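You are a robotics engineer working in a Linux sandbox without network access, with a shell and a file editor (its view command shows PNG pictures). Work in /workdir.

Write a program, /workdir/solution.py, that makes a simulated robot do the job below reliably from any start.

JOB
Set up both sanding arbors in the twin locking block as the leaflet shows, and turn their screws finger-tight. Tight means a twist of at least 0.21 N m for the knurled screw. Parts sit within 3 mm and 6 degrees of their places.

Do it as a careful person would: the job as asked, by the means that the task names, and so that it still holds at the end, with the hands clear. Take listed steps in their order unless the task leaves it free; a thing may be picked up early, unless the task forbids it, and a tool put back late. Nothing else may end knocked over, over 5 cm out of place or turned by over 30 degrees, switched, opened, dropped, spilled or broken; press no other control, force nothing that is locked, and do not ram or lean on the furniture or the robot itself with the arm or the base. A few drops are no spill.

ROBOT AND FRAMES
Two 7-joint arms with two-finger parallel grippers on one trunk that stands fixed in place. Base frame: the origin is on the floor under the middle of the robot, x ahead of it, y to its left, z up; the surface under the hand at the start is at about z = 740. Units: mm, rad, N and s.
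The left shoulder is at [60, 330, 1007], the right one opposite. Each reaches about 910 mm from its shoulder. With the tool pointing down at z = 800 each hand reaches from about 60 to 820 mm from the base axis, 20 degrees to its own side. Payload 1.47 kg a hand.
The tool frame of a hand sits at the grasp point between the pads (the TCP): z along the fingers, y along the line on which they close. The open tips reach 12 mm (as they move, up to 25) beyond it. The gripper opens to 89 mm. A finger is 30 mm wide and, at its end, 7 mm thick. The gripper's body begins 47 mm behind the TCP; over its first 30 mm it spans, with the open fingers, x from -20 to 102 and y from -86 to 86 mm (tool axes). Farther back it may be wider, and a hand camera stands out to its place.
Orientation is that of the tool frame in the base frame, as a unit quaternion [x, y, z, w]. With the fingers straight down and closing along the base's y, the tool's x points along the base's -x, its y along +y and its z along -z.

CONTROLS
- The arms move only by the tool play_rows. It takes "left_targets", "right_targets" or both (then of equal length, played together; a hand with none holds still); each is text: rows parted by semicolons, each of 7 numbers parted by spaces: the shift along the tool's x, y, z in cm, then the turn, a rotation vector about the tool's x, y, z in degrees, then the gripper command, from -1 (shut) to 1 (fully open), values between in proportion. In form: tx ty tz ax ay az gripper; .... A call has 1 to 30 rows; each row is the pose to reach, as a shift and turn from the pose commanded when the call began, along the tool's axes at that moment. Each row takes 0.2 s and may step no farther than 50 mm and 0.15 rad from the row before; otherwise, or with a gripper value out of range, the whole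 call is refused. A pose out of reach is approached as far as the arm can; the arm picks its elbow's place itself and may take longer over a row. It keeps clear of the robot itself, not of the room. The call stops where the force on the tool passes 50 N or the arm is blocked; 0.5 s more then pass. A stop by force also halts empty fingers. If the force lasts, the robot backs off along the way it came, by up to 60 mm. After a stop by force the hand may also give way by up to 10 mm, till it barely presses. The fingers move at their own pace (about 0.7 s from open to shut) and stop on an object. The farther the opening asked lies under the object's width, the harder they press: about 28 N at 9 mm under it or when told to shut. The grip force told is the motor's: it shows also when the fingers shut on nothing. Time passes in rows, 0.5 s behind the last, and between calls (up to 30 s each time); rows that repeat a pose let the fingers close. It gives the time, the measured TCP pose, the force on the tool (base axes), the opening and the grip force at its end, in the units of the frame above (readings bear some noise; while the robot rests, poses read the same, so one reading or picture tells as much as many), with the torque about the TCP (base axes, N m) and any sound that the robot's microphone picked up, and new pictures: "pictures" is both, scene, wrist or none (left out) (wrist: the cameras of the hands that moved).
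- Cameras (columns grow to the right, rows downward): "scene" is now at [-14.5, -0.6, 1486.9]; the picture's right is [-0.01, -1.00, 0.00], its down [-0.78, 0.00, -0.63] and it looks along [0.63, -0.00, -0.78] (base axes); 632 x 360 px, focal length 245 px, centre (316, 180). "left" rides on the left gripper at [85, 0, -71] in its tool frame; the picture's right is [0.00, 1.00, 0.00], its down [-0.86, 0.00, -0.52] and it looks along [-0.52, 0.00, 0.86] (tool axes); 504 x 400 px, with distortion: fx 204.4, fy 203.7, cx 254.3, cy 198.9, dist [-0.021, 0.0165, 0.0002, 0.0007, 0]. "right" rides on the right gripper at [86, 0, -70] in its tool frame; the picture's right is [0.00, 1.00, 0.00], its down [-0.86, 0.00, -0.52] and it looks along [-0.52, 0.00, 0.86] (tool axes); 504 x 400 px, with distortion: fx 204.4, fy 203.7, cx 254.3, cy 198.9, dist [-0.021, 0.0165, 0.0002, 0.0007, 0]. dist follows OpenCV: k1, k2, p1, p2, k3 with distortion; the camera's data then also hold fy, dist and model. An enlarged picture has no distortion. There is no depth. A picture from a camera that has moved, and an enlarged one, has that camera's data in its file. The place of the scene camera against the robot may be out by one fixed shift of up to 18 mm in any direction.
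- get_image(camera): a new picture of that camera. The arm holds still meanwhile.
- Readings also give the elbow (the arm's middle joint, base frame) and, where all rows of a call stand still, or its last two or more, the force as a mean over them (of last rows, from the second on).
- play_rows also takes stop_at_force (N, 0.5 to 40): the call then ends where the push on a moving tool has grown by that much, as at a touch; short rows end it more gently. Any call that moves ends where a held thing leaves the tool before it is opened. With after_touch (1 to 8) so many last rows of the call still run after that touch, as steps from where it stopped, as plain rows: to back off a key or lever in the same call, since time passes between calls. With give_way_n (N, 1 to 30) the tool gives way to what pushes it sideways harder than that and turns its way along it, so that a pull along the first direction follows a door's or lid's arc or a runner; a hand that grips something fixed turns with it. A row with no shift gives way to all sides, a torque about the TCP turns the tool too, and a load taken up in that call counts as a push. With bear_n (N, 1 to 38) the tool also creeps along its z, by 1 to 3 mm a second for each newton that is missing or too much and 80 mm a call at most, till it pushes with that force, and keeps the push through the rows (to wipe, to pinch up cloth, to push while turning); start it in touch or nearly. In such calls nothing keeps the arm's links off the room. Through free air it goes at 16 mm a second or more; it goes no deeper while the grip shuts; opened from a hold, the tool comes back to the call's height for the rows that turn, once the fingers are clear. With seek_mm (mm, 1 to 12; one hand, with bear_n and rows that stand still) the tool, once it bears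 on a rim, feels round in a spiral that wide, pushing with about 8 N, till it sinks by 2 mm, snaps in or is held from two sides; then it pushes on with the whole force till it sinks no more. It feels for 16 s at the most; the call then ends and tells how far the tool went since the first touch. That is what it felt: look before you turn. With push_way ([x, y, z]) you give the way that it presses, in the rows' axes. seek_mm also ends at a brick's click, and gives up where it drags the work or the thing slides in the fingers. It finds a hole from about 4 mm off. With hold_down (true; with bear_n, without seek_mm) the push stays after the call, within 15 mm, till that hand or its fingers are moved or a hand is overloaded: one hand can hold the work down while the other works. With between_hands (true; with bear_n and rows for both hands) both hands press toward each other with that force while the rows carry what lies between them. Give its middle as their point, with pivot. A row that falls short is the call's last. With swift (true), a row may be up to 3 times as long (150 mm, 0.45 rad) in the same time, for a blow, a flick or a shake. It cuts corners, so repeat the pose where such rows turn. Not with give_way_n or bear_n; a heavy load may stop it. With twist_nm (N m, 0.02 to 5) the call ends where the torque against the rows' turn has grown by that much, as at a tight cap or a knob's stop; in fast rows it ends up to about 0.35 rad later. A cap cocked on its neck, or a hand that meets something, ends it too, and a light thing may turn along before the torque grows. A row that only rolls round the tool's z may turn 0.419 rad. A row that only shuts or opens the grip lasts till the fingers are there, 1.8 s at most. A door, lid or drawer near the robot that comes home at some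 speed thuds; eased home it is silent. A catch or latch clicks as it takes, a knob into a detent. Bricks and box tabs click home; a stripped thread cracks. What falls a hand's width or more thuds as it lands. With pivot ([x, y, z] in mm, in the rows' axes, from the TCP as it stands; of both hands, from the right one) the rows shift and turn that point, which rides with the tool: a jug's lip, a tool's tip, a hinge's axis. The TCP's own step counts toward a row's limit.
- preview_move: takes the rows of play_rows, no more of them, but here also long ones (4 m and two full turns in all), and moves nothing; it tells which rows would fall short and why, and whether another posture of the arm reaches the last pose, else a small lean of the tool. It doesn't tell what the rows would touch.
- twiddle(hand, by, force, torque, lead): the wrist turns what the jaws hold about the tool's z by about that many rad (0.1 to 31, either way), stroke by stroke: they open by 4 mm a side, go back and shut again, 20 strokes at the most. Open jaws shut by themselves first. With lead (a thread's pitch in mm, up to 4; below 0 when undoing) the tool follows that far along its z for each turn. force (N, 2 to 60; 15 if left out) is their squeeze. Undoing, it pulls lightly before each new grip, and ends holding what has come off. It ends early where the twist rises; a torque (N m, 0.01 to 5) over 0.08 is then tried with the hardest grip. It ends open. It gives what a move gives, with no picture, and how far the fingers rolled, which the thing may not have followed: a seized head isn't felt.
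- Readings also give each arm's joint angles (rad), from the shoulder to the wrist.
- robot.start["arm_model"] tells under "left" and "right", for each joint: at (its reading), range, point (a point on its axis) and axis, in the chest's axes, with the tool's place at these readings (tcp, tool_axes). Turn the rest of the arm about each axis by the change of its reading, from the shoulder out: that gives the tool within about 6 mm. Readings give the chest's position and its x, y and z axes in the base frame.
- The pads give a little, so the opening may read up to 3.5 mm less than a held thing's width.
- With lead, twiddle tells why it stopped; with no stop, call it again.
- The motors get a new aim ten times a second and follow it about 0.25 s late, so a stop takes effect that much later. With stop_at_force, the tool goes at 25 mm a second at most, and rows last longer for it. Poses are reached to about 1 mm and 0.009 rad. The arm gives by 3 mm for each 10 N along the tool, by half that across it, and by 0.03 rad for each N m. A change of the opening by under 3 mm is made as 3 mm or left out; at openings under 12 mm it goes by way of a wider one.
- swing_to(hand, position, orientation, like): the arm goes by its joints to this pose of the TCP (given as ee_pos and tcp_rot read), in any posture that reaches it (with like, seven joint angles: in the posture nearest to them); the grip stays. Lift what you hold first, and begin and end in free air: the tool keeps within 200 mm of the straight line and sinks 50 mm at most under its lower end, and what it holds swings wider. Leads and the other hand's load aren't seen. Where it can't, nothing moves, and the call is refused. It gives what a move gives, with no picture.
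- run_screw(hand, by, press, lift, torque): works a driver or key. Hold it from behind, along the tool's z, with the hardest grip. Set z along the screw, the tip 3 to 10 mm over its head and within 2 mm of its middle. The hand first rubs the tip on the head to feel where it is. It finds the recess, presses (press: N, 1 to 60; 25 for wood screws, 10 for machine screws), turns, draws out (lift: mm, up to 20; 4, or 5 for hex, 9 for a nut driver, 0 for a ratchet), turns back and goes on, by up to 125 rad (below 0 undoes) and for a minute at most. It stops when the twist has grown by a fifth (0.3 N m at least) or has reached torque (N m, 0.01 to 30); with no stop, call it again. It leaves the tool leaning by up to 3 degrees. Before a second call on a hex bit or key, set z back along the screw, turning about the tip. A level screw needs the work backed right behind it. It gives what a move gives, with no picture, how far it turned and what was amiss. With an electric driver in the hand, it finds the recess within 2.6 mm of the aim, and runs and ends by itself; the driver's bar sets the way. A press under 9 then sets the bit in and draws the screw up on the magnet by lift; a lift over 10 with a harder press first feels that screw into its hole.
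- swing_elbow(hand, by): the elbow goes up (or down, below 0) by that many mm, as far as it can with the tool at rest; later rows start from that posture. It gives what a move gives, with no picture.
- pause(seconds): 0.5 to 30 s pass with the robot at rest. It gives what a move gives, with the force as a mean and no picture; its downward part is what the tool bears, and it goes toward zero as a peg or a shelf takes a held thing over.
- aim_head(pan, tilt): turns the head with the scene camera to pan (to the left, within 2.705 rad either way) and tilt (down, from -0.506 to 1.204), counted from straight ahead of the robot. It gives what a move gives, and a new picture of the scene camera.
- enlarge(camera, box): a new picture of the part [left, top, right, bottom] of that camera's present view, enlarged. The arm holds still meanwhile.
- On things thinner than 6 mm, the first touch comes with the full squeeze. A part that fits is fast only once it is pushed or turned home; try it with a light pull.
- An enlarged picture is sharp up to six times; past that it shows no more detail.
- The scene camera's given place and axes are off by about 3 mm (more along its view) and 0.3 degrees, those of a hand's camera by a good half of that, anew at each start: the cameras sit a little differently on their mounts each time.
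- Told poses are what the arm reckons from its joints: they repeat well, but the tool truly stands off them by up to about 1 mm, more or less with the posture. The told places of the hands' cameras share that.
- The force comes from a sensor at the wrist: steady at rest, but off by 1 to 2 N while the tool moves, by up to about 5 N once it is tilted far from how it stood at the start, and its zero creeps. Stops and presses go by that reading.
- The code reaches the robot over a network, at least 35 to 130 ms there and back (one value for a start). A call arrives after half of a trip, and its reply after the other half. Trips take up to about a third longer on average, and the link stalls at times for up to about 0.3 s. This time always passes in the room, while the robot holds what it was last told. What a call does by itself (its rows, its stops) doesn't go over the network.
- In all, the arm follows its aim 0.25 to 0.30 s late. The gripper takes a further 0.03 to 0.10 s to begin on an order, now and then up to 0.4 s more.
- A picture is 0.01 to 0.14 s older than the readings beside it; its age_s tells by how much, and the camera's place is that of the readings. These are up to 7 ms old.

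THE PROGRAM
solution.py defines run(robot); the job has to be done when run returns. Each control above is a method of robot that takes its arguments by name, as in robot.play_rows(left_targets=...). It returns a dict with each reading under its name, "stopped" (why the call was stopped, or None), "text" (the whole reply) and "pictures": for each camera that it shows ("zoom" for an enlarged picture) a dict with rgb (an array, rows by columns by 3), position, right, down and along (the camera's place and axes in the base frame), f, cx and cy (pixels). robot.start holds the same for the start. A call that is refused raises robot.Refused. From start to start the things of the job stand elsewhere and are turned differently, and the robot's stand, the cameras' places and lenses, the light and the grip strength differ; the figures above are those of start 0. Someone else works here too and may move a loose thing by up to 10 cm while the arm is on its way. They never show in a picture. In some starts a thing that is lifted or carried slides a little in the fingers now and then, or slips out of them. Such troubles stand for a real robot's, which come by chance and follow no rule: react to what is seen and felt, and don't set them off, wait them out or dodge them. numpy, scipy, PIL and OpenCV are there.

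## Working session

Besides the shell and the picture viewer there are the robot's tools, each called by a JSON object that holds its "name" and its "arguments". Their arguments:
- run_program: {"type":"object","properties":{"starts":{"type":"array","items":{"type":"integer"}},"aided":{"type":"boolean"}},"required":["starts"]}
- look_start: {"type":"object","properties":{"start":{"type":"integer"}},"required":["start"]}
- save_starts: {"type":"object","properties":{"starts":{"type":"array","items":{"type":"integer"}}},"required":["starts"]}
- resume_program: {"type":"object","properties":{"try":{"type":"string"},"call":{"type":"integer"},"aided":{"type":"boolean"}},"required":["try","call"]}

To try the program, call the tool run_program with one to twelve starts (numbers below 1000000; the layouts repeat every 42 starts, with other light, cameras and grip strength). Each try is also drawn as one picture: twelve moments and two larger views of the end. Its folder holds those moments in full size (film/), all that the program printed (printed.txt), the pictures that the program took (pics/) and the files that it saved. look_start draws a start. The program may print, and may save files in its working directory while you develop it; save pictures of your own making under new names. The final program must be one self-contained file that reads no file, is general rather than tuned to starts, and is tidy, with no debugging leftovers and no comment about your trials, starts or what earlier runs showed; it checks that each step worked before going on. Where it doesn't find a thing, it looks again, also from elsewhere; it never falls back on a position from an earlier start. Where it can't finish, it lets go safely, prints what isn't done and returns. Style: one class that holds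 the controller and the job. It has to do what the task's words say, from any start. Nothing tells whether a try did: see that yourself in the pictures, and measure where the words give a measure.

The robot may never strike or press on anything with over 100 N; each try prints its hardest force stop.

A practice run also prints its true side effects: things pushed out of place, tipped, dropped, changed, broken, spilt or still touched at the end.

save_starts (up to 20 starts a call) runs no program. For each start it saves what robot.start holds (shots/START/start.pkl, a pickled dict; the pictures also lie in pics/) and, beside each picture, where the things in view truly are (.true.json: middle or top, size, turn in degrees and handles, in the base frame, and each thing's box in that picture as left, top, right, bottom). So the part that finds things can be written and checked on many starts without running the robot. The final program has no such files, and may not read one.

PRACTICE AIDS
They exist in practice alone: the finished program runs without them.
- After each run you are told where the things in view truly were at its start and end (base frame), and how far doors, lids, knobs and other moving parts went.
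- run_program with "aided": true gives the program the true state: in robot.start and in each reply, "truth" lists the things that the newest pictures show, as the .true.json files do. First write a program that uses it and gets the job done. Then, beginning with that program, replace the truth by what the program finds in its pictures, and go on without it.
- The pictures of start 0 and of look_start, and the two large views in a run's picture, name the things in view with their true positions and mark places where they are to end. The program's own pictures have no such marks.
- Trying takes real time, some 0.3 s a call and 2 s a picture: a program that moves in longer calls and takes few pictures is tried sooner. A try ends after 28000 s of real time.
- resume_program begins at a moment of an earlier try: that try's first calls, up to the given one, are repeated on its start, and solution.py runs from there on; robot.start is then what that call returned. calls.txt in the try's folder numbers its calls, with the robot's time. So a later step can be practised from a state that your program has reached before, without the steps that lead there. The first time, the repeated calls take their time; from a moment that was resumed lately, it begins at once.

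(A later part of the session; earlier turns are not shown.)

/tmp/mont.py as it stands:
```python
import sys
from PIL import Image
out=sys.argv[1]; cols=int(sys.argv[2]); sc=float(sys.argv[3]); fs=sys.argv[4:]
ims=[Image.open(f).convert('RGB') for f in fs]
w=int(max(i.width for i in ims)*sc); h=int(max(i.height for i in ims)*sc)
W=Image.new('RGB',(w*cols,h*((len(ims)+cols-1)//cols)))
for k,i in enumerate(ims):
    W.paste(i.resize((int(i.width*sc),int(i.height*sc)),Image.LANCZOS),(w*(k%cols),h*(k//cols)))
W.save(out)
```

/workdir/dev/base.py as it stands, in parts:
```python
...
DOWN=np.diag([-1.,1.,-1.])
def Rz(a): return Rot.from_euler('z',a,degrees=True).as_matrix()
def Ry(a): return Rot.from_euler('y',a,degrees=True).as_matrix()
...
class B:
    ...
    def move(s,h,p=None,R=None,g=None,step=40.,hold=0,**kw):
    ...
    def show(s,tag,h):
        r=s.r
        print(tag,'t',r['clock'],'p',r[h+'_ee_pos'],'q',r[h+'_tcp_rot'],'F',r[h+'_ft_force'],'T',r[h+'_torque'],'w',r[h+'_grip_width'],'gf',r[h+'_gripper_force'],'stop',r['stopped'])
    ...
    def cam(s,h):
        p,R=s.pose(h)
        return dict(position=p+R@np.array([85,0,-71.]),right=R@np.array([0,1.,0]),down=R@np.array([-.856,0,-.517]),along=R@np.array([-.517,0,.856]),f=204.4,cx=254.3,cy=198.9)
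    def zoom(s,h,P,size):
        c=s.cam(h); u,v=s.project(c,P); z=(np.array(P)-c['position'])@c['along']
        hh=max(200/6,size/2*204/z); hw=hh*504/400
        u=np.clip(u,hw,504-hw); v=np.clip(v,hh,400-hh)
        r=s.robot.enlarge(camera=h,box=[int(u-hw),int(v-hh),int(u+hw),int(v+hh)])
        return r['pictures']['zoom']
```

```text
[{'name': 'long arbor', 'centre': [495.0, 251.0, 835.0], 'size': [47.0, 42.0, 171.0], 'yaw': -63.0, 'tilt': 0, 'foot_top_z': [750.0, 921.0]}, {'name': 'black distance ring', 'centre': [499.0, -53.0, 747.0], 'size': [36.0, 36.0, 15.0], 'yaw': 119.0, 'tilt': 0, 'foot_top_z': [740.0, 755.0]}, {'name': 'guide bearing', 'centre': [444.0, 127.0, 746.0], 'size': [50.0, 50.0, 12.0], 'yaw': 66.0, 'tilt': 0, 'foot_top_z': [740.0, 752.0]}, {'name': 'silver distance ring', 'centre': [534.0, -203.0, 744.0], 'size': [36.0, 36.0, 9.0], 'yaw': 103.0, 'tilt': 0, 'foot_top_z': [740.0, 749.0]}, {'name': 'red sanding drum', 'centre': [423.0, -319.0, 750.0], 'size': [56.0, 56.0, 20.0], 'yaw': 97.0, 'tilt': 0, 'foot_top_z': [740.0, 760.0]}, {'name': 'cup washer', 'centre': [530.0, 159.0, 745.0], 'size': [34.0, 34.0, 10.0], 'yaw': 102.0, 'tilt': 0, 'foot_top_z': [740.0, 750.0]}, {'name': 'long arbor', 'centre': [575.0, 292.0, 835.0], 'size': [47.0, 42.0, 171.0], 'yaw': -38.0, 'tilt': 0, 'foot_top_z': [750.0, 921.0]}, {'name': 'silver distance ring', 'centre': [420.0, 15.0, 744.0], 'size': [36.0, 36.0, 9.0], 'yaw': 80.0, 'tilt': 0, 'foot_top_z': [740.0, 749.0]}, {'name': 'blue sanding drum', 'centre': [448.0, -216.0, 750.0], 'size': [56.0, 56.0, 20.0], 'yaw': 81.0, 'tilt': 0, 'foot_top_z': [740.0, 760.0]}, {'name': 'silver distance ring', 'centre': [476.0, -115.0, 744.0], 'size': [36.0, 36.0, 9.0], 'yaw': 78.0, 'tilt': 0, 'foot_top_z': [740.0, 749.0]}, {'name':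 'green polishing drum', 'centre': [521.0, -315.0, 749.0], 'size': [56.0, 56.0, 18.0], 'yaw': 85.0, 'tilt': 0, 'foot_top_z': [740.0, 758.0]}, {'name': 'cup washer', 'centre': [486.0, 23.0, 745.0], 'size': [34.0, 34.0, 10.0], 'yaw': 89.0, 'tilt': 0, 'foot_top_z': [740.0, 750.0]}, {'name': 'knurled screw', 'centre': [613.0, -228.0, 764.0], 'size': [28.0, 28.0, 37.0], 'yaw': 107.0, 'tilt': 0, 'foot_top_z': [746.0, 783.0]}, {'name': 'knurled screw', 'centre': [631.0, -285.0, 764.0], 'size': [28.0, 28.0, 37.0], 'yaw': 107.0, 'tilt': 0, 'foot_top_z': [746.0, 783.0]}, {'name': 'brown mailer left inner wall', 'centre': [348.0, -524.0, 741.0], 'handles': [[348.0, -501.0, 741.0]], 'moves': 'turns', 'axis': [1.0, 0.0, 0.0], 'pivot': [348.0, -554.0, 741.0], 'now': 0.0, 'shut_open': [90.0, 0.0]}, {'name': 'arbor stand', 'centre': [535.0, 272.0, 780.0], 'size': [80.0, 170.0, 80.0], 'yaw': -63.0, 'tilt': 0, 'foot_top_z': [740.0, 820.0]}]

start 8: the program ran to its end; ended at 4 s after 4 calls; force stops 0; side effects: none; picture: runs/004_start8/film.png
truly, at the start (base frame, mm): long arbor middle [511.0, 310.0, 835.0], turned -110.0 degrees; black distance ring middle [498.0, -58.0, 747.0], turned 78.0 degrees; guide bearing middle [441.0, 130.0, 746.0], turned 114.0 degrees; silver distance ring middle [506.0, -120.0, 744.0], turned 94.0 degrees; red sanding drum middle [423.0, -299.0, 750.0], turned 100.0 degrees; cup washer middle [554.0, 156.0, 745.0], turned 94.0 degrees; long arbor middle [596.0, 279.0, 835.0], turned -85.0 degrees; silver distance ring middle [437.0, 49.0, 744.0], turned 93.0 degrees; blue sanding drum middle [431.0, -168.0, 750.0], turned 119.0 degrees; silver distance ring middle [417.0, -21.0, 744.0], turned 93.0 degrees; green polishing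 drum middle [546.0, -215.0, 749.0], turned 99.0 degrees; cup washer middle [508.0, 10.0, 745.0], turned 124.0 degrees; knurled screw middle [642.0, -198.0, 764.0], turned 76.0 degrees; knurled screw middle [628.0, -256.0, 764.0], turned 76.0 degrees; arbor stand middle [554.0, 294.0, 780.0], turned -110.0 degrees; screw stand middle [635.0, -227.0, 753.0], turned -104.0 degrees
truly, at the end (base frame, mm): long arbor middle [511.0, 310.0, 835.0], turned -110.0 degrees; black distance ring middle [498.0, -58.0, 747.0], turned 78.0 degrees; guide bearing middle [441.0, 130.0, 746.0], turned 114.0 degrees; silver distance ring middle [506.0, -120.0, 744.0], turned 94.0 degrees; red sanding drum middle [423.0, -299.0, 750.0], turned 100.0 degrees; cup washer middle [554.0, 156.0, 745.0], turned 94.0 degrees; long arbor middle [596.0, 279.0, 835.0], turned -85.0 degrees; silver distance ring middle [437.0, 49.0, 744.0], turned 93.0 degrees; blue sanding drum middle [431.0, -168.0, 750.0], turned 119.0 degrees; silver distance ring middle [417.0, -21.0, 744.0], turned 93.0 degrees; green polishing drum middle [546.0, -215.0, 749.0], turned 99.0 degrees; cup washer middle [508.0, 10.0, 745.0], turned 124.0 degrees; knurled screw middle [642.0, -198.0, 764.0], turned 76.0 degrees; knurled screw middle [628.0, -256.0, 764.0], turned 76.0 degrees; brown mailer left inner wall middle [348.0, -524.0, 741.0], turned to 0.0 degrees (shut 90.0, open 0.0); brown mailer left wall top middle [348.0, -557.0, 741.0], turned to 0.0 degrees (shut 90.0, open 0.0)
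truly, parts that move: brown mailer left inner wall turns from 90 (shut) to 0 (open) degrees: 0 at the start, 0 to 0 on the way, 0 at the end; brown mailer left wall top turns from 90 (shut) to 0 (open) degrees: 0 at the start, 0 to 0 on the way, 0 at the end
['stopped', 'text', 'taken', 'truth', 'pictures'])
taken
[{'name': 'long arbor', 'centre': [511.0, 310.0, 835.0], 'size': [47.0, 42.0, 171.0], 'yaw': -110.0, 'tilt': 0, 'foot_top_z': [750.0, 921.0]}, {'name': 'black distance ring', 'centre': [498.0, -58.0, 747.0], 'size': [36.0, 36.0, 15.0], 'yaw': 78.0, 'tilt': 0, 'foot_top_z': [740.0, 755.0]}, {'name': 'guide bearing', 'centre': [441.0, 130.0, 746.0], 'size': [50.0, 50.0, 12.0], 'yaw': 114.0, 'tilt': 0, 'foot_top_z': [740.0, 752.0]}, {'name': 'silver distance ring', 'centre': [506.0, -120.0, 744.0], 'size': [36.0, 36.0, 9.0], 'yaw': 94.0, 'tilt': 0, 'foot_top_z': [740.0, 749.0]}, {'name': 'red sanding drum', 'centre': [423.0, -299.0, 750.0], 'size': [56.0, 56.0, 20.0], 'yaw': 100.0, 'tilt': 0, 'foot_top_z': [740.0, 760.0]}, {'name': 'cup washer', 'centre': [554.0, 156.0, 745.0], 'size': [34.0, 34.0, 10.0], 'yaw': 94.0, 'tilt': 0, 'foot_top_z': [740.0, 750.0]}, {'name': 'long arbor', 'centre': [596.0, 279.0, 835.0], 'size': [47.0, 42.0, 171.0], 'yaw': -85.0, 'tilt': 0, 'foot_top_z': [750.0, 921.0]}, {'name': 'silver distance ring', 'centre': [437.0, 49.0, 744.0], 'size': [36.0, 36.0, 9.0], 'yaw': 93.0, 'tilt': 0, 'foot_top_z': [740.0, 749.0]}, {'name': 'blue sanding drum', 'centre': [431.0, -168.0, 750.0], 'size': [56.0, 56.0, 20.0], 'yaw': 119.0, 'tilt': 0, 'foot_top_z': [740.0, 760.0]}, {'name': 'silver distance ring', 'centre': [417.0, -21.0, 744.0], 'size': [36.0, 36.0, 9.0], 'yaw': 93.0, 'tilt': 0, 'foot_top_z': [740.0, 749.0]}, {'name': 'green polishing drum',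 'centre': [546.0, -215.0, 749.0], 'size': [56.0, 56.0, 18.0], 'yaw': 99.0, 'tilt': 0, 'foot_top_z': [740.0, 758.0]}, {'name': 'cup washer', 'centre': [508.0, 10.0, 745.0], 'size': [34.0, 34.0, 10.0], 'yaw': 124.0, 'tilt': 0, 'foot_top_z': [740.0, 750.0]}, {'name': 'knurled screw', 'centre': [642.0, -198.0, 764.0], 'size': [28.0, 28.0, 37.0], 'yaw': 76.0, 'tilt': 0, 'foot_top_z': [746.0, 783.0]}, {'name': 'knurled screw', 'centre': [628.0, -256.0, 764.0], 'size': [28.0, 28.0, 37.0], 'yaw': 76.0, 'tilt': 0, 'foot_top_z': [746.0, 783.0]}, {'name': 'brown mailer left inner wall', 'centre': [348.0, -524.0, 741.0], 'handles': [[348.0, -501.0, 741.0]], 'moves': 'turns', 'axis': [1.0, 0.0, 0.0], 'pivot': [348.0, -554.0, 741.0], 'now': 0.0, 'shut_open': [90.0, 0.0]}, {'name': 'brown mailer left wall top', 'centre': [348.0, -557.0, 741.0], 'moves': 'turns', 'axis': [1.0, 0.0, 0.0], 'pivot': [348.0, -561.0, 741.0], 'now': 0.0, 'shut_open': [90.0, 0.0]}]
```

```bash
cd /workdir
python3 /tmp/mont.py /tmp/m.png 3 1 runs/004_start*/pics/*zoom.png; cat runs/004_start0/printed.txt | cut -c1-400 | sed -n 3,30p
```

```text
r t 2.0 p [329.5, -380.2, 1079.7] q [0.0, 1.0, 0.002, 0.0] F [-0.2, 0.1, -0.2] T [-0.01, -0.03, 0.01] w 89.0 gf 0.0 stop None
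clock: 2.0
left_ee_pos: [416.1, 202.8, 1052.6]
left_tcp_rot: [-0.001, 1.0, -0.001, 0.001]
left_ft_force: [-0.2, -0.3, 0.4]
left_torque: [0.05, -0.03, 0.01]
left_grip_width: 89.0
left_gripper_force: 0.0
left_joint angles: [1.471, -0.606, -0.859, 2.117, -0.449, 1.459, -2.377]
left_elbow: [86.0, 472.1, 1267.1]
right_ee_pos: [329.5, -380.2, 1079.7]
right_tcp_rot: [0.0, 1.0, 0.002, 0.0]
right_ft_force: [-0.2, 0.1, -0.2]
right_torque: [-0.01, -0.03, 0.01]
right_grip_width: 89.0
right_gripper_force: 0.0
right_joint angles: [0.724, -0.885, -0.543, 2.288, -0.41, 1.653, -2.819]
right_elbow: [-71.0, -482.0, 1227.0]
right joints allow a turn about the tool's z of: [6.283, -1.396]
chest position: [0.0, -0.2, 1006.9]
chest axes: [[1.0, -0.0001, 0.0], [0.0001, 1.0, 0.0], [0.0, 0.0, 1.0]]
head pan, tilt: [-0.007, 0.888]
l t 3.7 p [329.6, 380.1, 1079.4] q [-0.001, 1.0, -0.002, 0.003] F [-0.2, -0.5, -0.1] T [0.06, -0.02, 0.01] w 89.0 gf 0.0 stop None
dict_keys(['stopped', 'text', 'taken', 'truth', 'pictures'])
taken
[{'name': 'long arbor', 'centre': [568.0, 267.0, 835.0], 'size': [47.0, 42.0, 171.0], 'yaw': -66.0, 'tilt': 0, 'foot_top_z': [750.0, 921.0]}, {'name': 'black distance ring', 'centre': [509.0, -66.0, 747.0], 'size': [36.0, 36.0, 15.0], 'yaw': 103.0, 'tilt': 0, 'foot_top_z': [740.0, 755.0]}, {'name': 'guide bearing', 'centre': [426.0, 178.0, 746.0], 'size': [50.0, 50.0, 12.0], 'yaw': 125.0, 'tilt': 
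```

View /tmp/m.png

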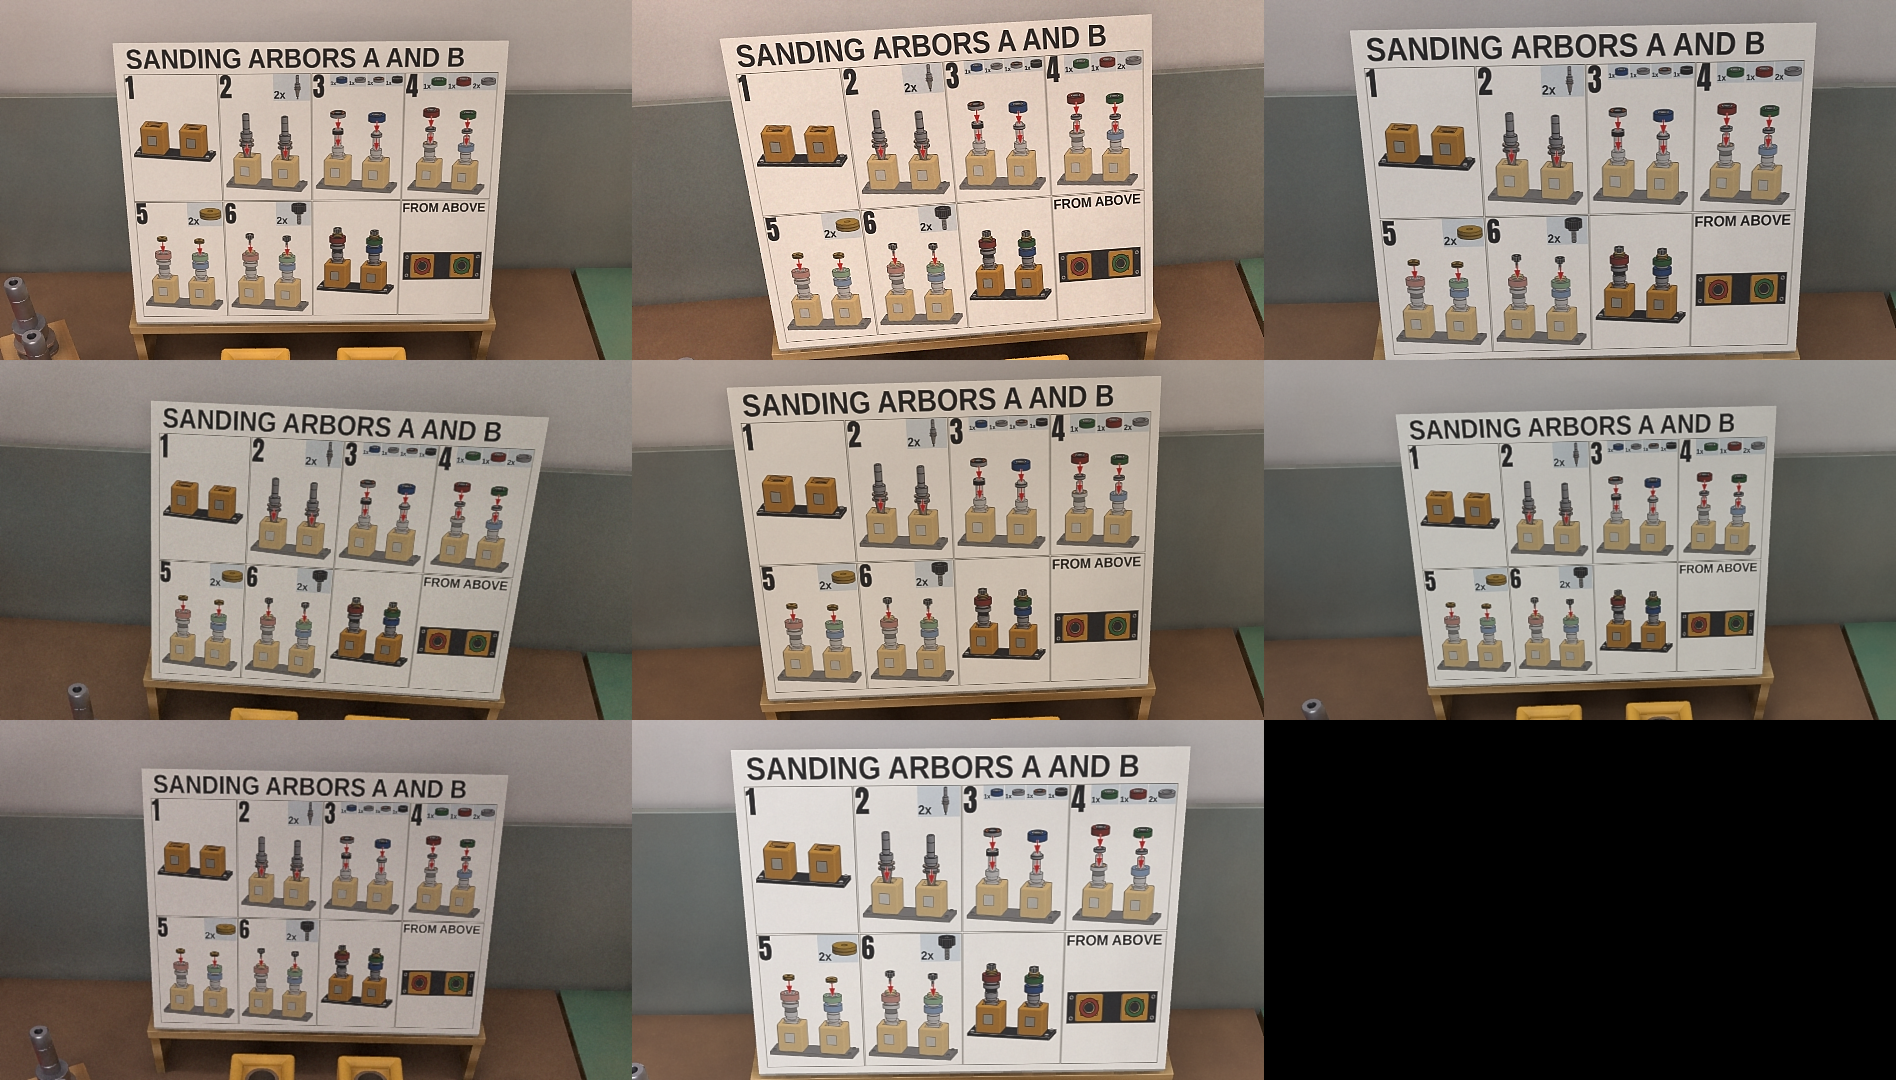

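```bash
cd /workdir; cat >> dev/base.py <<'E'
_L=open('log.txt','w')
_print=print
def print(*a):
    _print(*a,file=_L); _L.flush()
np.set_printoptions(precision=2,suppress=True,linewidth=200)
def backproject(cam,u,v,z):
    d=np.array(cam['along'])+np.array(cam['right'])*(u-cam['cx'])/cam['f']+np.array(cam['down'])*(v-cam['cy'])/cam['f']
    return np.array(cam['position'])+d*(z-cam['position'][2])/d[2]
E
python3 - <<'E'
import json,numpy as np
exec(open('/workdir/dev/base.py').read().replace("_L=open('log.txt','w')","import sys; _L=sys.stdout"))
c=json.load(open('/workdir/runs/002_start4/pics/006_zoom.json'))
for z in (820,830,840):
    print(z,backproject(c,188/1.4,(1095-1006)/1.4,z),backproject(c,388/1.4,(1101-1006)/1.4,z))
print(backproject(c,93/1.4,(1226-1006)/1.4,740),backproject(c,473/1.4,(1240-1006)/1.4,740))
print(backproject(c,381/1.4,(1302-1006)/1.4,755))
E
cat dev/base.py > solution.py; cat >> solution.py <<'E'
def run(robot):
    b=B(robot)
    r=b.move('right',[330,-380,1080],DOWN)
    A=np.array([595,45,825.]); 
    b.move('left',[560,45,1000],DOWN,pictures='wrist'); b.zoom('left',A,120)
    b.move('left',[595,45,900],DOWN,pictures='wrist'); b.zoom('left',A,90)
    b.move('left',[595,45,1000],DOWN)
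    b.move('left',[499,245,990],DOWN,pictures='wrist'); b.zoom('left',[499,245,870],130)
    b.move('left',[400,245,990],DOWN)
    b.move('left',[400,245,900],DOWN@Ry(-25),pictures='wrist'); b.zoom('left',[499,245,870],130)
    b.move('left',[400,380,1050],DOWN)
    b.move('right',[512,106-118,1000],DOWN)
    b.move('right',[498,-12,820],DOWN,pictures='wrist'); b.zoom('right',[498,-12,745],60); b.zoom('right',[491,-82,745],60)
    b.move('right',[498,-12,900],DOWN)
    b.move('right',[593,-249,900],DOWN)
    b.move('right',[593,-249,840],DOWN,pictures='wrist'); b.zoom('right',[593,-249,780],60)
    b.move('right',[593,-249,900],DOWN)
    b.move('right',[400,-249,950],DOWN)
E
```

```text
820 [605.87  56.81 820.  ] [606.99 -76.58 820.  ]
830 [596.5   56.02 830.  ] [597.61 -75.36 830.  ]
840 [587.13  55.23 840.  ] [588.22 -74.15 840.  ]
[553.81 121.02 740.  ] [ 554.57 -141.4   740.  ]
[489.24 -75.39 755.  ]
```

{"name": "run_program", "arguments": {"starts": [4]}}

```text
start 4: the program ran to its end; ended at 34 s after 22 calls; force stops 0; side effects: none; picture: runs/005_start4/film.png
truly, at the start (base frame, mm): long arbor middle [499.0, 245.0, 835.0], turned -78.0 degrees; black distance ring middle [491.0, -82.0, 747.0], turned 108.0 degrees; guide bearing middle [437.0, 145.0, 746.0], turned 87.0 degrees; silver distance ring middle [496.0, -158.0, 744.0], turned 68.0 degrees; red sanding drum middle [438.0, -320.0, 750.0], turned 59.0 degrees; cup washer middle [512.0, 106.0, 745.0], turned 57.0 degrees; long arbor middle [587.0, 263.0, 835.0], turned -53.0 degrees; silver distance ring middle [437.0, 37.0, 744.0], turned 62.0 degrees; blue sanding drum middle [424.0, -178.0, 750.0], turned 101.0 degrees; silver distance ring middle [418.0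, -33.0, 744.0], turned 110.0 degrees; green polishing drum middle [571.0, -324.0, 749.0], turned 80.0 degrees; cup washer middle [498.0, -12.0, 745.0], turned 99.0 degrees; knurled screw middle [593.0, -189.0, 764.0], turned 90.0 degrees; knurled screw middle [593.0, -249.0, 764.0], turned 90.0 degrees; screw stand middle [593.0, -219.0, 753.0], turned -90.0 degrees; arbor stand middle [543.0, 254.0, 780.0], turned -78.0 degrees
truly, at the end (base frame, mm): long arbor middle [499.0, 245.0, 835.0], turned -78.0 degrees; black distance ring middle [491.0, -82.0, 747.0], turned 108.0 degrees; guide bearing middle [437.0, 145.0, 746.0], turned 87.0 degrees; silver distance ring middle [496.0, -158.0, 744.0], turned 68.0 degrees; red sanding drum middle [438.0, -320.0, 750.0], turned 59.0 degrees; cup washer middle [512.0, 106.0, 745.0], turned 57.0 degrees; long arbor middle [587.0, 263.0, 835.0], turned -53.0 degrees; silver distance ring middle [437.0, 37.0, 744.0], turned 62.0 degrees; blue sanding drum middle [424.0, -178.0, 750.0], turned 101.0 degrees; silver distance ring middle [418.0, -33.0, 744.0], turned 110.0 degrees; green polishing drum middle [571.0, -324.0, 749.0], turned 80.0 degrees; cup washer middle [498.0, -12.0, 745.0], turned 99.0 degrees; knurled screw middle [593.0, -189.0, 764.0], turned 90.0 degrees; knurled screw middle [593.0, -249.0, 764.0], turned 90.0 degrees; screw stand middle [593.0, -219.0, 753.0], turned -90.0 degrees; arbor stand middle [543.0, 254.0, 780.0], turned -78.0 degrees
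truly, parts that move: brown mailer left inner wall turns from 90 (shut) to 0 (open) degrees: 0 at the start, 0 to 0 on the way, 0 at the end
```

```bash
cd /workdir; ls runs/005_start4/pics/*.png | xargs -n1 basename | tr '\n' ' '; python3 /tmp/mont.py /tmp/m.png 4 1 $(ls runs/005_start4/pics/*.png | tail -n +4)
```

```text
000_left.png 000_right.png 000_scene.png 002_left.png 003_zoom.png 004_left.png 006_zoom.png 008_left.png 009_zoom.png 012_left.png 013_zoom.png 017_right.png 018_zoom.png 019_zoom.png 023_right.png 024_zoom.png 
```

View /tmp/m.png

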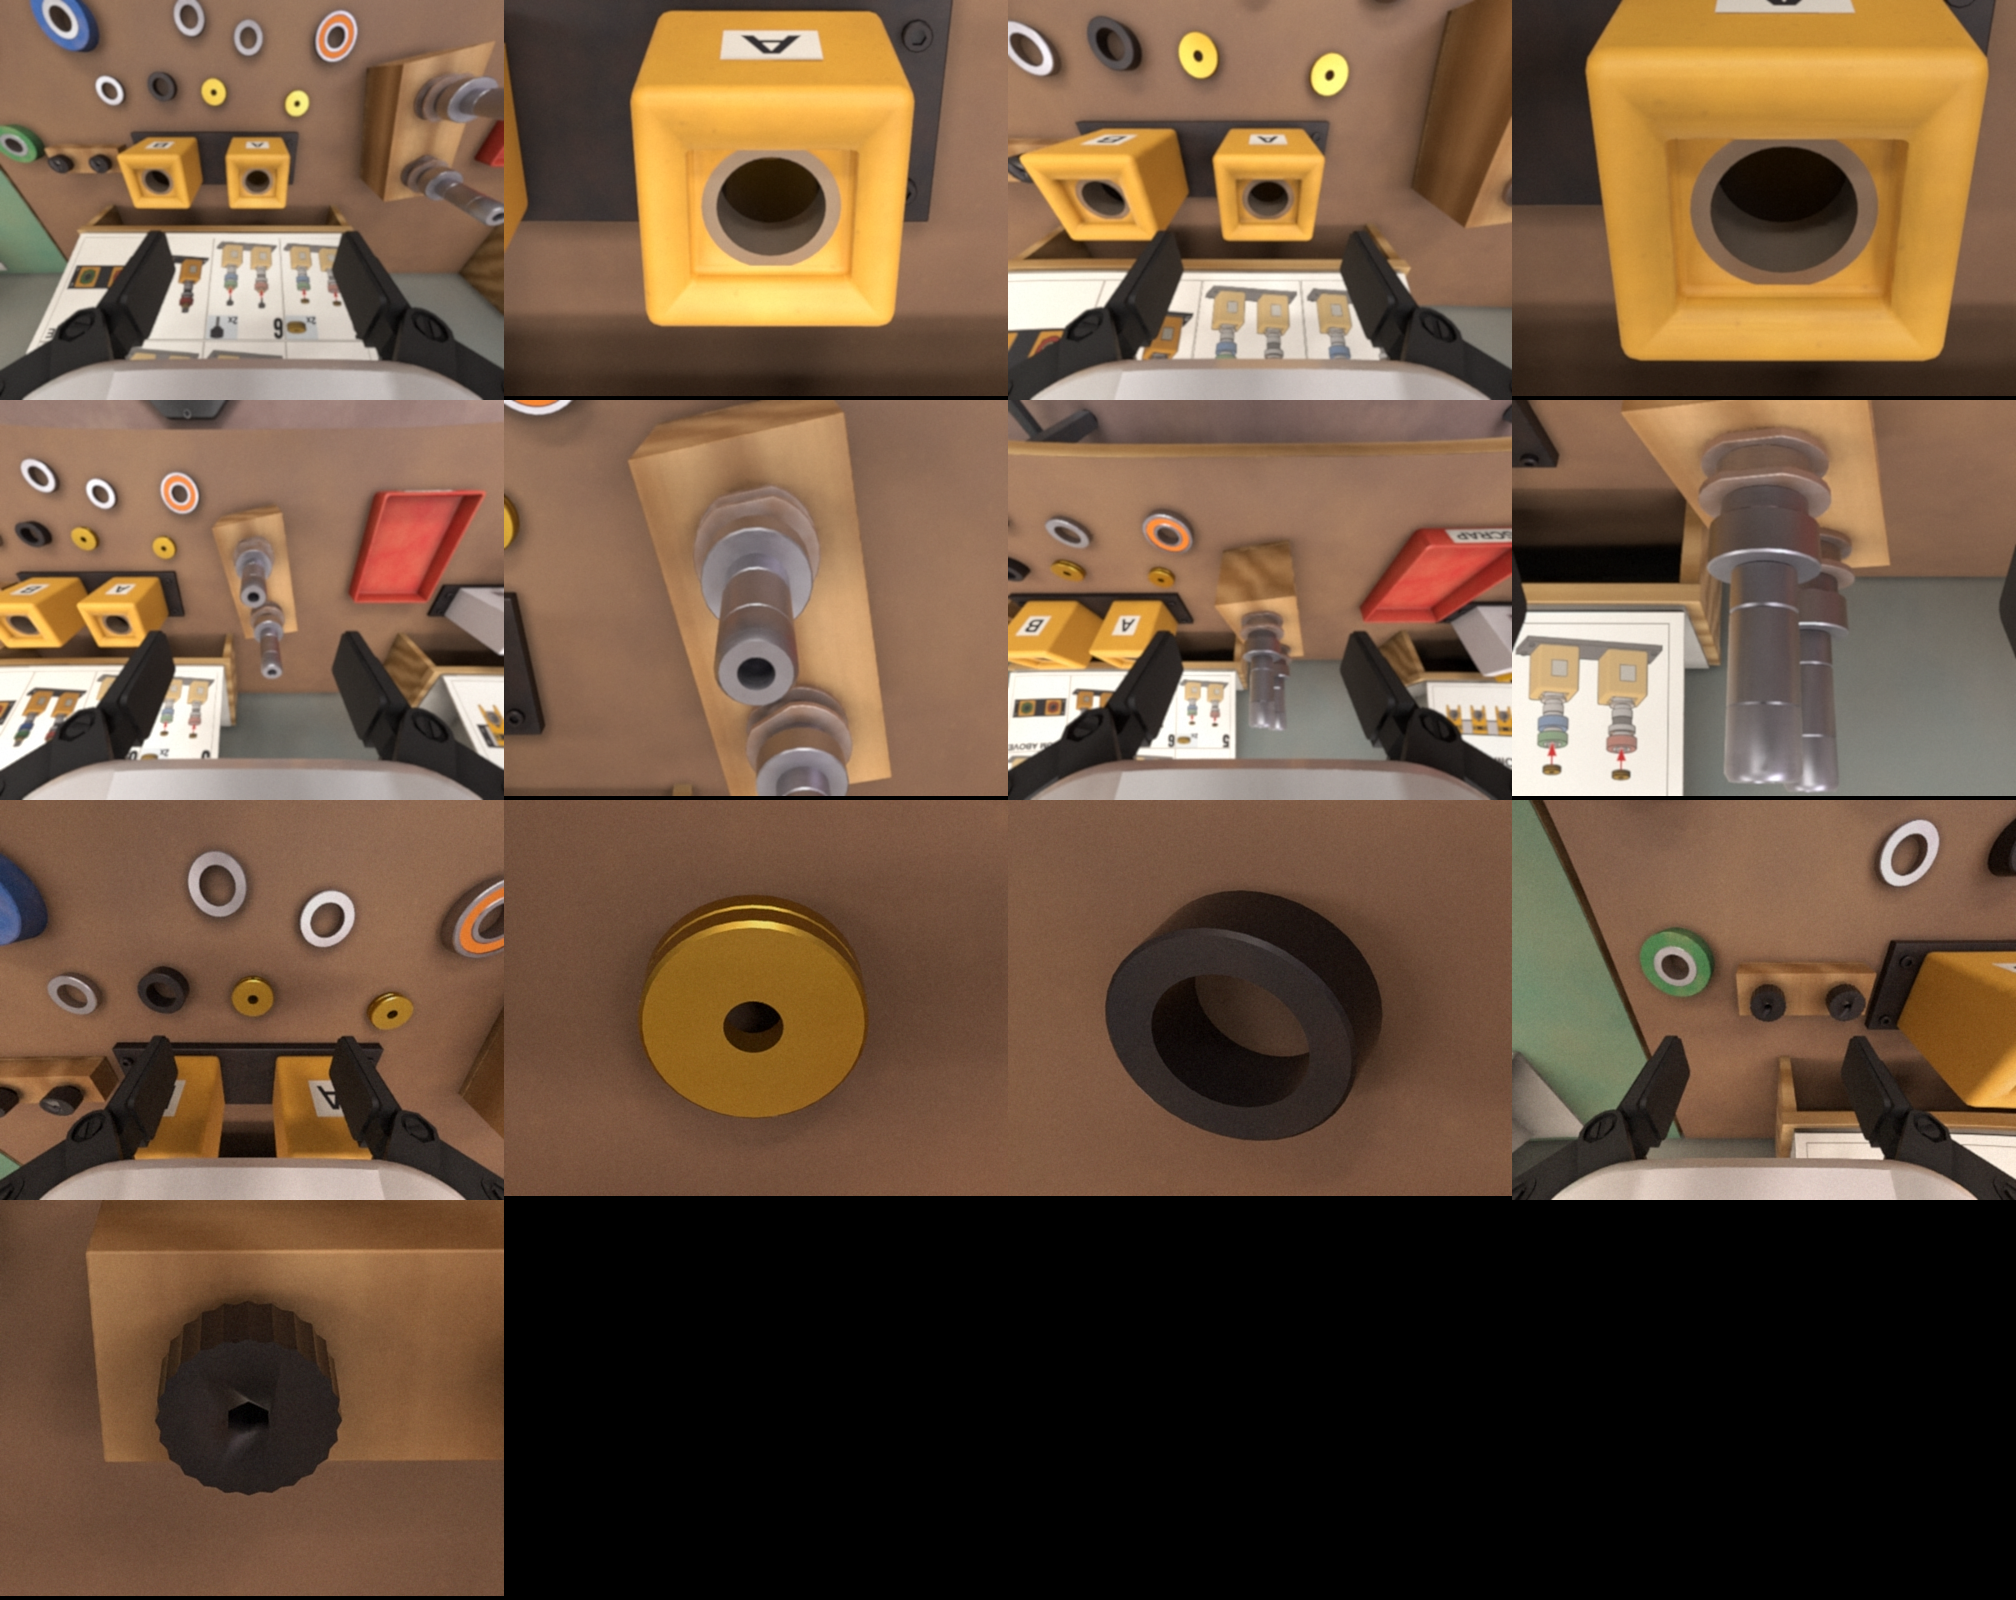

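```bash
cd /workdir
cat > dev/vis.py <<'E'
import numpy as np, cv2, json
from PIL import Image
np.set_printoptions(precision=2,suppress=True,linewidth=200)
def load(path):
    c=json.load(open(path.replace('.png','.json')))
    c={k:(np.array(v,float) if isinstance(v,list) else v) for k,v in c.items()}
    c['rgb']=np.array(Image.open(path).convert('RGB'))
    return c
def project(c,P):
    v=np.asarray(P,float)-c['position']
    z=v@c['along']; x=v@c['right']/z; y=v@c['down']/z
    if 'dist' in c:
        k1,k2,p1,p2,k3=c['dist']; r2=x*x+y*y; k=1+r2*(k1+r2*(k2+r2*k3))
        x,y=x*k+2*p1*x*y+p2*(r2+2*x*x), y*k+p1*(r2+2*y*y)+2*p2*x*y
    return np.stack([c['cx']+c['f']*x,c['cy']+c.get('fy',c['f'])*y],-1)
def back(c,u,v,z):
    d=c['along']+c['right']*(u-c['cx'])/c['f']+c['down']*(v-c['cy'])/c.get('fy',c['f'])
    return c['position']+d*(z-c['position'][2])/d[2]
def plane(c,o,ex,ey,w,h,res):
    """image with columns along ex, rows along ey, centred on o"""
    a=(np.arange(int(w/res))-w/res/2)*res; b=(np.arange(int(h/res))-h/res/2)*res
    P=np.array(o,float)+a[None,:,None]*np.array(ex,float)+b[:,None,None]*np.array(ey,float)
    uv=project(c,P).astype(np.float32)
    return cv2.remap(c['rgb'],uv[...,0],uv[...,1],cv2.INTER_CUBIC)
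def circ(cen,r,n=100):
    t=np.linspace(0,2*np.pi,n); return np.array(cen,float)+np.stack([r*np.cos(t),r*np.sin(t),0*t],1)
def draw(c,curves,sc=2,col=(0,255,0),img=None):
    im=cv2.resize(c['rgb'],None,fx=sc,fy=sc,interpolation=cv2.INTER_CUBIC) if img is None else img
    for P in curves:
        for u,v in (project(c,P)+.5)*sc-.5: cv2.circle(im,(int(round(u)),int(round(v))),1,col,-1)
    return im
def save(p,im): Image.fromarray(im).save(p)
E
cat > /tmp/a.py <<'E'
import sys; sys.path.insert(0,'/workdir/dev')
from vis import *
d='/workdir/runs/005_start4/pics/'
for n in ['002_left','003_zoom','006_zoom','013_zoom']: print(open(d+n+'.json').read())
c=load(d+'013_zoom.png')
# vertical plane through the arbor axis
im=plane(c,[499,245,868],[0,1,0],[0,0,-1],80,130,0.125)
for z in range(810,930,10):
    y=int((868-z)/.125+520); cv2.line(im,(0,y),(40,y),(0,255,0),1); cv2.putText(im,str(z),(42,y+4),0,.5,(0,255,0))
for yy in range(-30,31,5):
    x=int(yy/.125+320); cv2.line(im,(x,0),(x,15),(0,255,0),1)
c2=load(d+'006_zoom.png')
im2=plane(c2,[597,50,830],[0,1,0],[1,0,0],130,130,0.125)
save('/tmp/m.png',np.hstack([im,im2]))
# triangulate block features
def tri(obs):
    A=np.zeros((3,3)); b=np.zeros(3)
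    for c,u,v in obs:
        dd=back(c,u,v,0)-c['position']; dd/=np.linalg.norm(dd); M=np.eye(3)-np.outer(dd,dd); A+=M; b+=M@c['position']
    return np.linalg.solve(A,b)
c1=load(d+'003_zoom.png')
print(tri([(c1,771-504,203),(c2,1784-1512,209)]))
print(tri([(c1,686-504,150),(c2,1663-1512,140)]),tri([(c1,858-504,151),(c2,1907-1512,140)]))
print(tri([(c1,697-504,273),(c2,1680-1512,292)]),tri([(c1,843-504,273),(c2,1884-1512,292)]))
print(tri([(c1,646-504,324),(c2,1622-1512,359)]),tri([(c1,896-504,324),(c2,1943-1512,360)]))
E
python3 /tmp/a.py
```

```text
{"position": [474.8, 45.0, 1071.8], "right": [-0.0019, 1.0, -0.0009], "down": [0.8552, 0.0021, 0.5183], "along": [0.5183, 0.0002, -0.8552], "f": 204.4, "cx": 254.3, "cy": 198.9, "fy": 203.7, "dist": [-0.021, 0.0165, 0.0002, 0.0007, 0], "model": "radial", "age_s": 0.023}
{"position": [474.7, 45.1, 1071.7], "right": [-0.0019, 1.0, -0.0008], "down": [0.8552, 0.0021, 0.5182], "along": [0.5182, 0.0003, -0.8552], "f": 902.3, "cx": 253.3, "cy": 284.0, "age_s": 0.029}
{"position": [509.7, 44.6, 969.5], "right": [-0.0014, 1.0, -0.0006], "down": [0.8556, 0.0015, 0.5177], "along": [0.5177, 0.0002, -0.8556], "f": 736.5, "cx": 251.4, "cy": 210.1, "age_s": 0.033}
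{"position": [293.1, 246.0, 928.2], "right": [0.0043, 1.0, -0.0028], "down": [0.5606, -0.0001, 0.828], "along": [0.828, -0.0051, -0.5606], "f": 615.6, "cx": 253.2, "cy": -6.6, "age_s": 0.024}
[589.65  49.02 836.89]
[570.1   25.79 844.39] [573.5   73.19 836.95]
[615.81  25.84 831.81] [615.01  72.11 832.85]
[632.12  10.49 836.37] [632.09  88.3  836.4 ]
```

View /tmp/m.png

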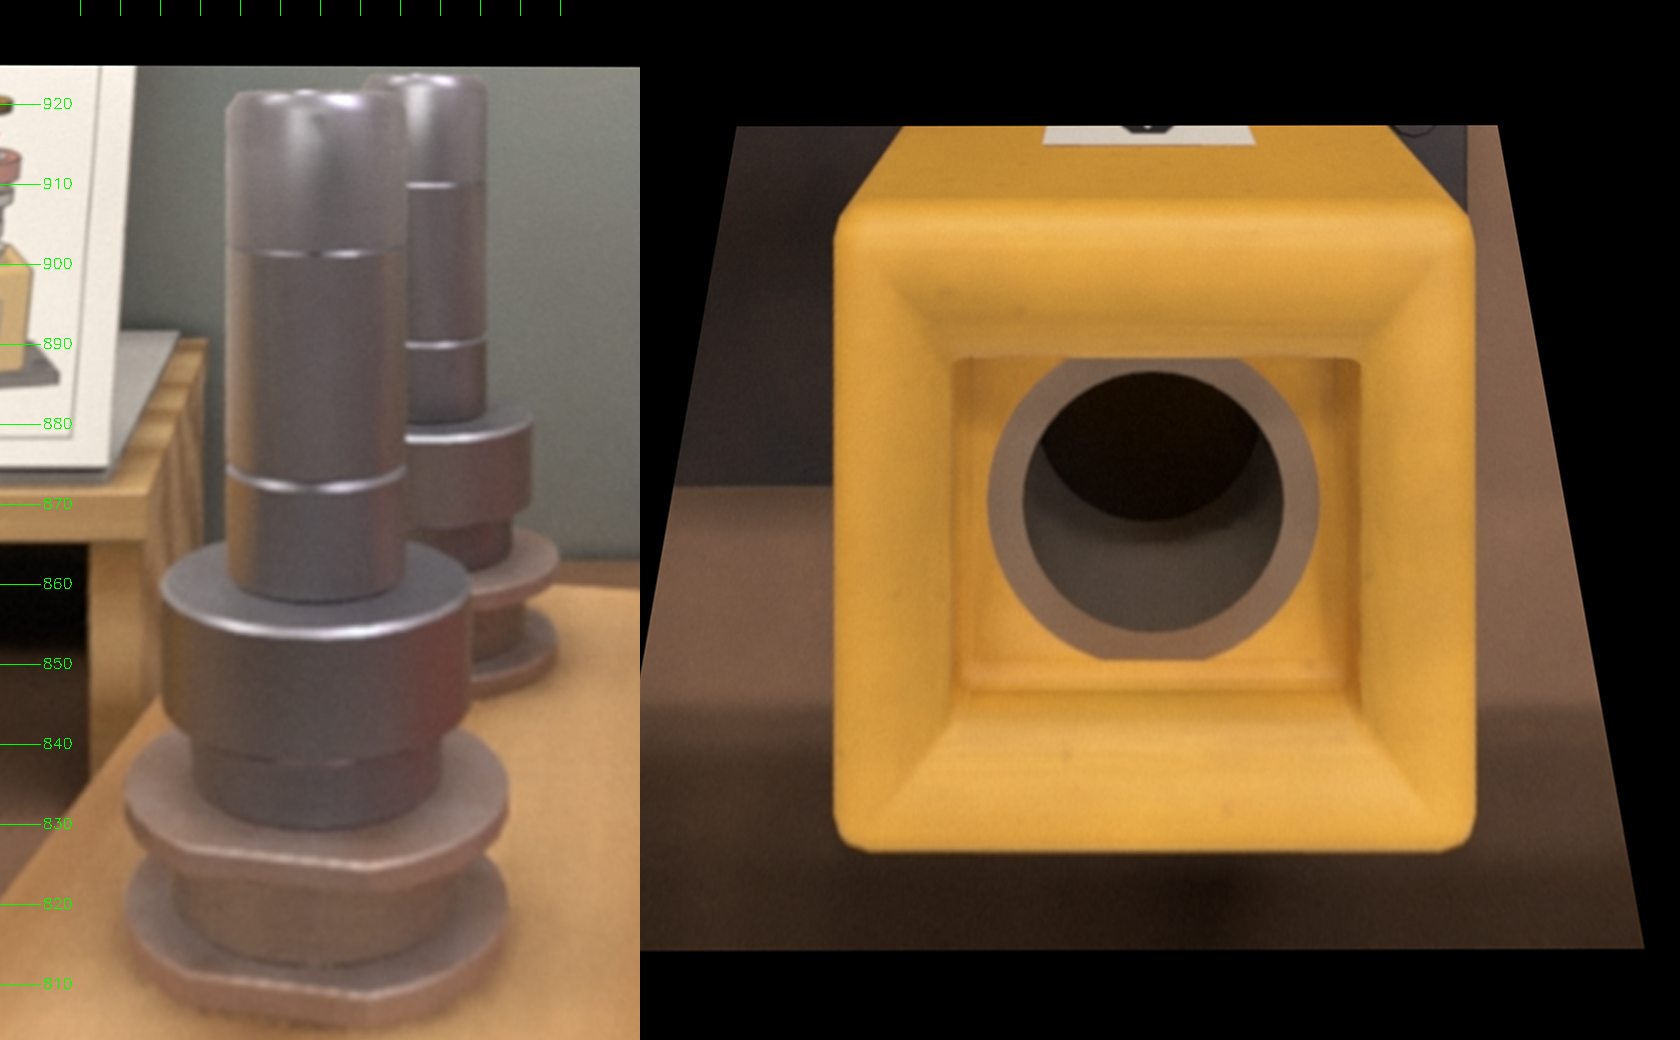

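```bash
cd /workdir
cat dev/base.py > solution.py; cat >> solution.py <<'E'
def go(b,h,p,R,**kw):
    b.move(h,p,R,**kw); b.move(h,p,R)
def run(robot):
    b=B(robot)
    r=b.move('right',[330,-380,1080],DOWN)
    h='left'
    for (x,y,yaw),(bx,by) in [((499,245,-78),(590,-81)),((587,263,-53),(590,49))]:
        R=Rz(yaw+90)@DOWN
        b.move(h,[x,y,1010],R,g=0.2)
        go(b,h,[x,y,960],R); b.zoom(h,[x,y,921],60)
        go(b,h,[x,y,895],R); b.show('at',h)
        b.move(h,g=-1,hold=2); b.show('grip',h); b.zoom(h,[x,y,905],80)
        b.move(h,[x,y,1010],R,step=15); b.show('lift',h)
        go(b,h,[bx,by,1010],DOWN,step=25); b.show('over',h); robot.get_image(camera=h)
        r=b.move(h,[bx,by,890],DOWN,step=10,stop_at_force=8); b.show('down',h); print(r['text'])
        robot.enlarge(camera='scene',box=[280,125,400,200]); robot.get_image(camera=h)
        b.move(h,g=0.2,hold=2); b.show('open',h)
        b.move(h,[bx,by,965],DOWN);  b.zoom(h,[bx,by,931],60)
        b.move(h,[bx,by,1010],DOWN)
    # fingertip height
    b.move(h,[380,120,1000],DOWN)
    for g in (0.5,0.1,-0.2,-0.5):
        b.move(h,[430,90,790],Rz(0)@DOWN,g=g,hold=3) if g==0.5 else b.move(h,[430,90,775],DOWN,g=g,hold=3)
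        b.show('pre',h)
        break
    b.move(h,[430,90,900],DOWN)
    b.move(h,[460,360,900],DOWN,g=1)
    for g in (1,0.5,0.1,-0.2,-0.5):
        b.move(h,[420,340,775],DOWN,g=g,hold=3)
        b.move(h,[420,340,745],DOWN,step=1.5,stop_at_force=3); b.show('touch %.1f'%g,h)
        b.move(h,[420,340,775],DOWN)
    b.move(h,[420,340,1000],DOWN)
E
```

```text
(no output)
```

{"name": "run_program", "arguments": {"starts": [4], "aided": true}}

```text
start 4: the program ran to its end; ended at 86 s after 59 calls; force stops 0; side effects: none; picture: runs/006_start4/film.png
truly, at the start (base frame, mm): long arbor middle [499.0, 245.0, 835.0], turned -78.0 degrees; black distance ring middle [491.0, -82.0, 747.0], turned 108.0 degrees; guide bearing middle [437.0, 145.0, 746.0], turned 87.0 degrees; silver distance ring middle [496.0, -158.0, 744.0], turned 68.0 degrees; red sanding drum middle [438.0, -320.0, 750.0], turned 59.0 degrees; cup washer middle [512.0, 106.0, 745.0], turned 57.0 degrees; long arbor middle [587.0, 263.0, 835.0], turned -53.0 degrees; silver distance ring middle [437.0, 37.0, 744.0], turned 62.0 degrees; blue sanding drum middle [424.0, -178.0, 750.0], turned 101.0 degrees; silver distance ring middle [418.0, -33.0, 744.0], turned 110.0 degrees; green polishing drum middle [571.0, -324.0, 749.0], turned 80.0 degrees; cup washer middle [498.0, -12.0, 745.0], turned 99.0 degrees; knurled screw middle [593.0, -189.0, 764.0], turned 90.0 degrees; knurled screw middle [593.0, -249.0, 764.0], turned 90.0 degrees; screw stand middle [593.0, -219.0, 753.0], turned -90.0 degrees; arbor stand middle [543.0, 254.0, 780.0], turned -78.0 degrees
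truly, at the end (base frame, mm): long arbor middle [598.0, -83.0, 843.0], turned -87.0 degrees; black distance ring middle [491.0, -82.0, 747.0], turned 108.0 degrees; guide bearing middle [437.0, 145.0, 746.0], turned 87.0 degrees; silver distance ring middle [496.0, -158.0, 744.0], turned 68.0 degrees; red sanding drum middle [438.0, -320.0, 750.0], turned 59.0 degrees; cup washer middle [512.0, 106.0, 745.0], turned 57.0 degrees; long arbor middle [598.0, 49.0, 843.0], turned -90.0 degrees; silver distance ring middle [437.0, 37.0, 744.0], turned 62.0 degrees; blue sanding drum middle [424.0, -178.0, 750.0], turned 101.0 degrees; silver distance ring middle [418.0, -33.0, 744.0], turned 110.0 degrees; green polishing drum middle [571.0, -324.0, 749.0], turned 80.0 degrees; cup washer middle [498.0, -12.0, 745.0], turned 99.0 degrees; knurled screw middle [593.0, -189.0, 764.0], turned 90.0 degrees; knurled screw middle [593.0, -249.0, 764.0], turned 90.0 degrees; arbor stand middle [542.0, 254.0, 780.0], turned -78.0 degrees; scrap tray middle [518.0, 473.0, 755.0], turned -90.0 degrees
truly, parts that move: brown mailer left inner wall turns from 90 (shut) to 0 (open) degrees: 0 at the start, 0 to 0 on the way, 0 at the end
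```

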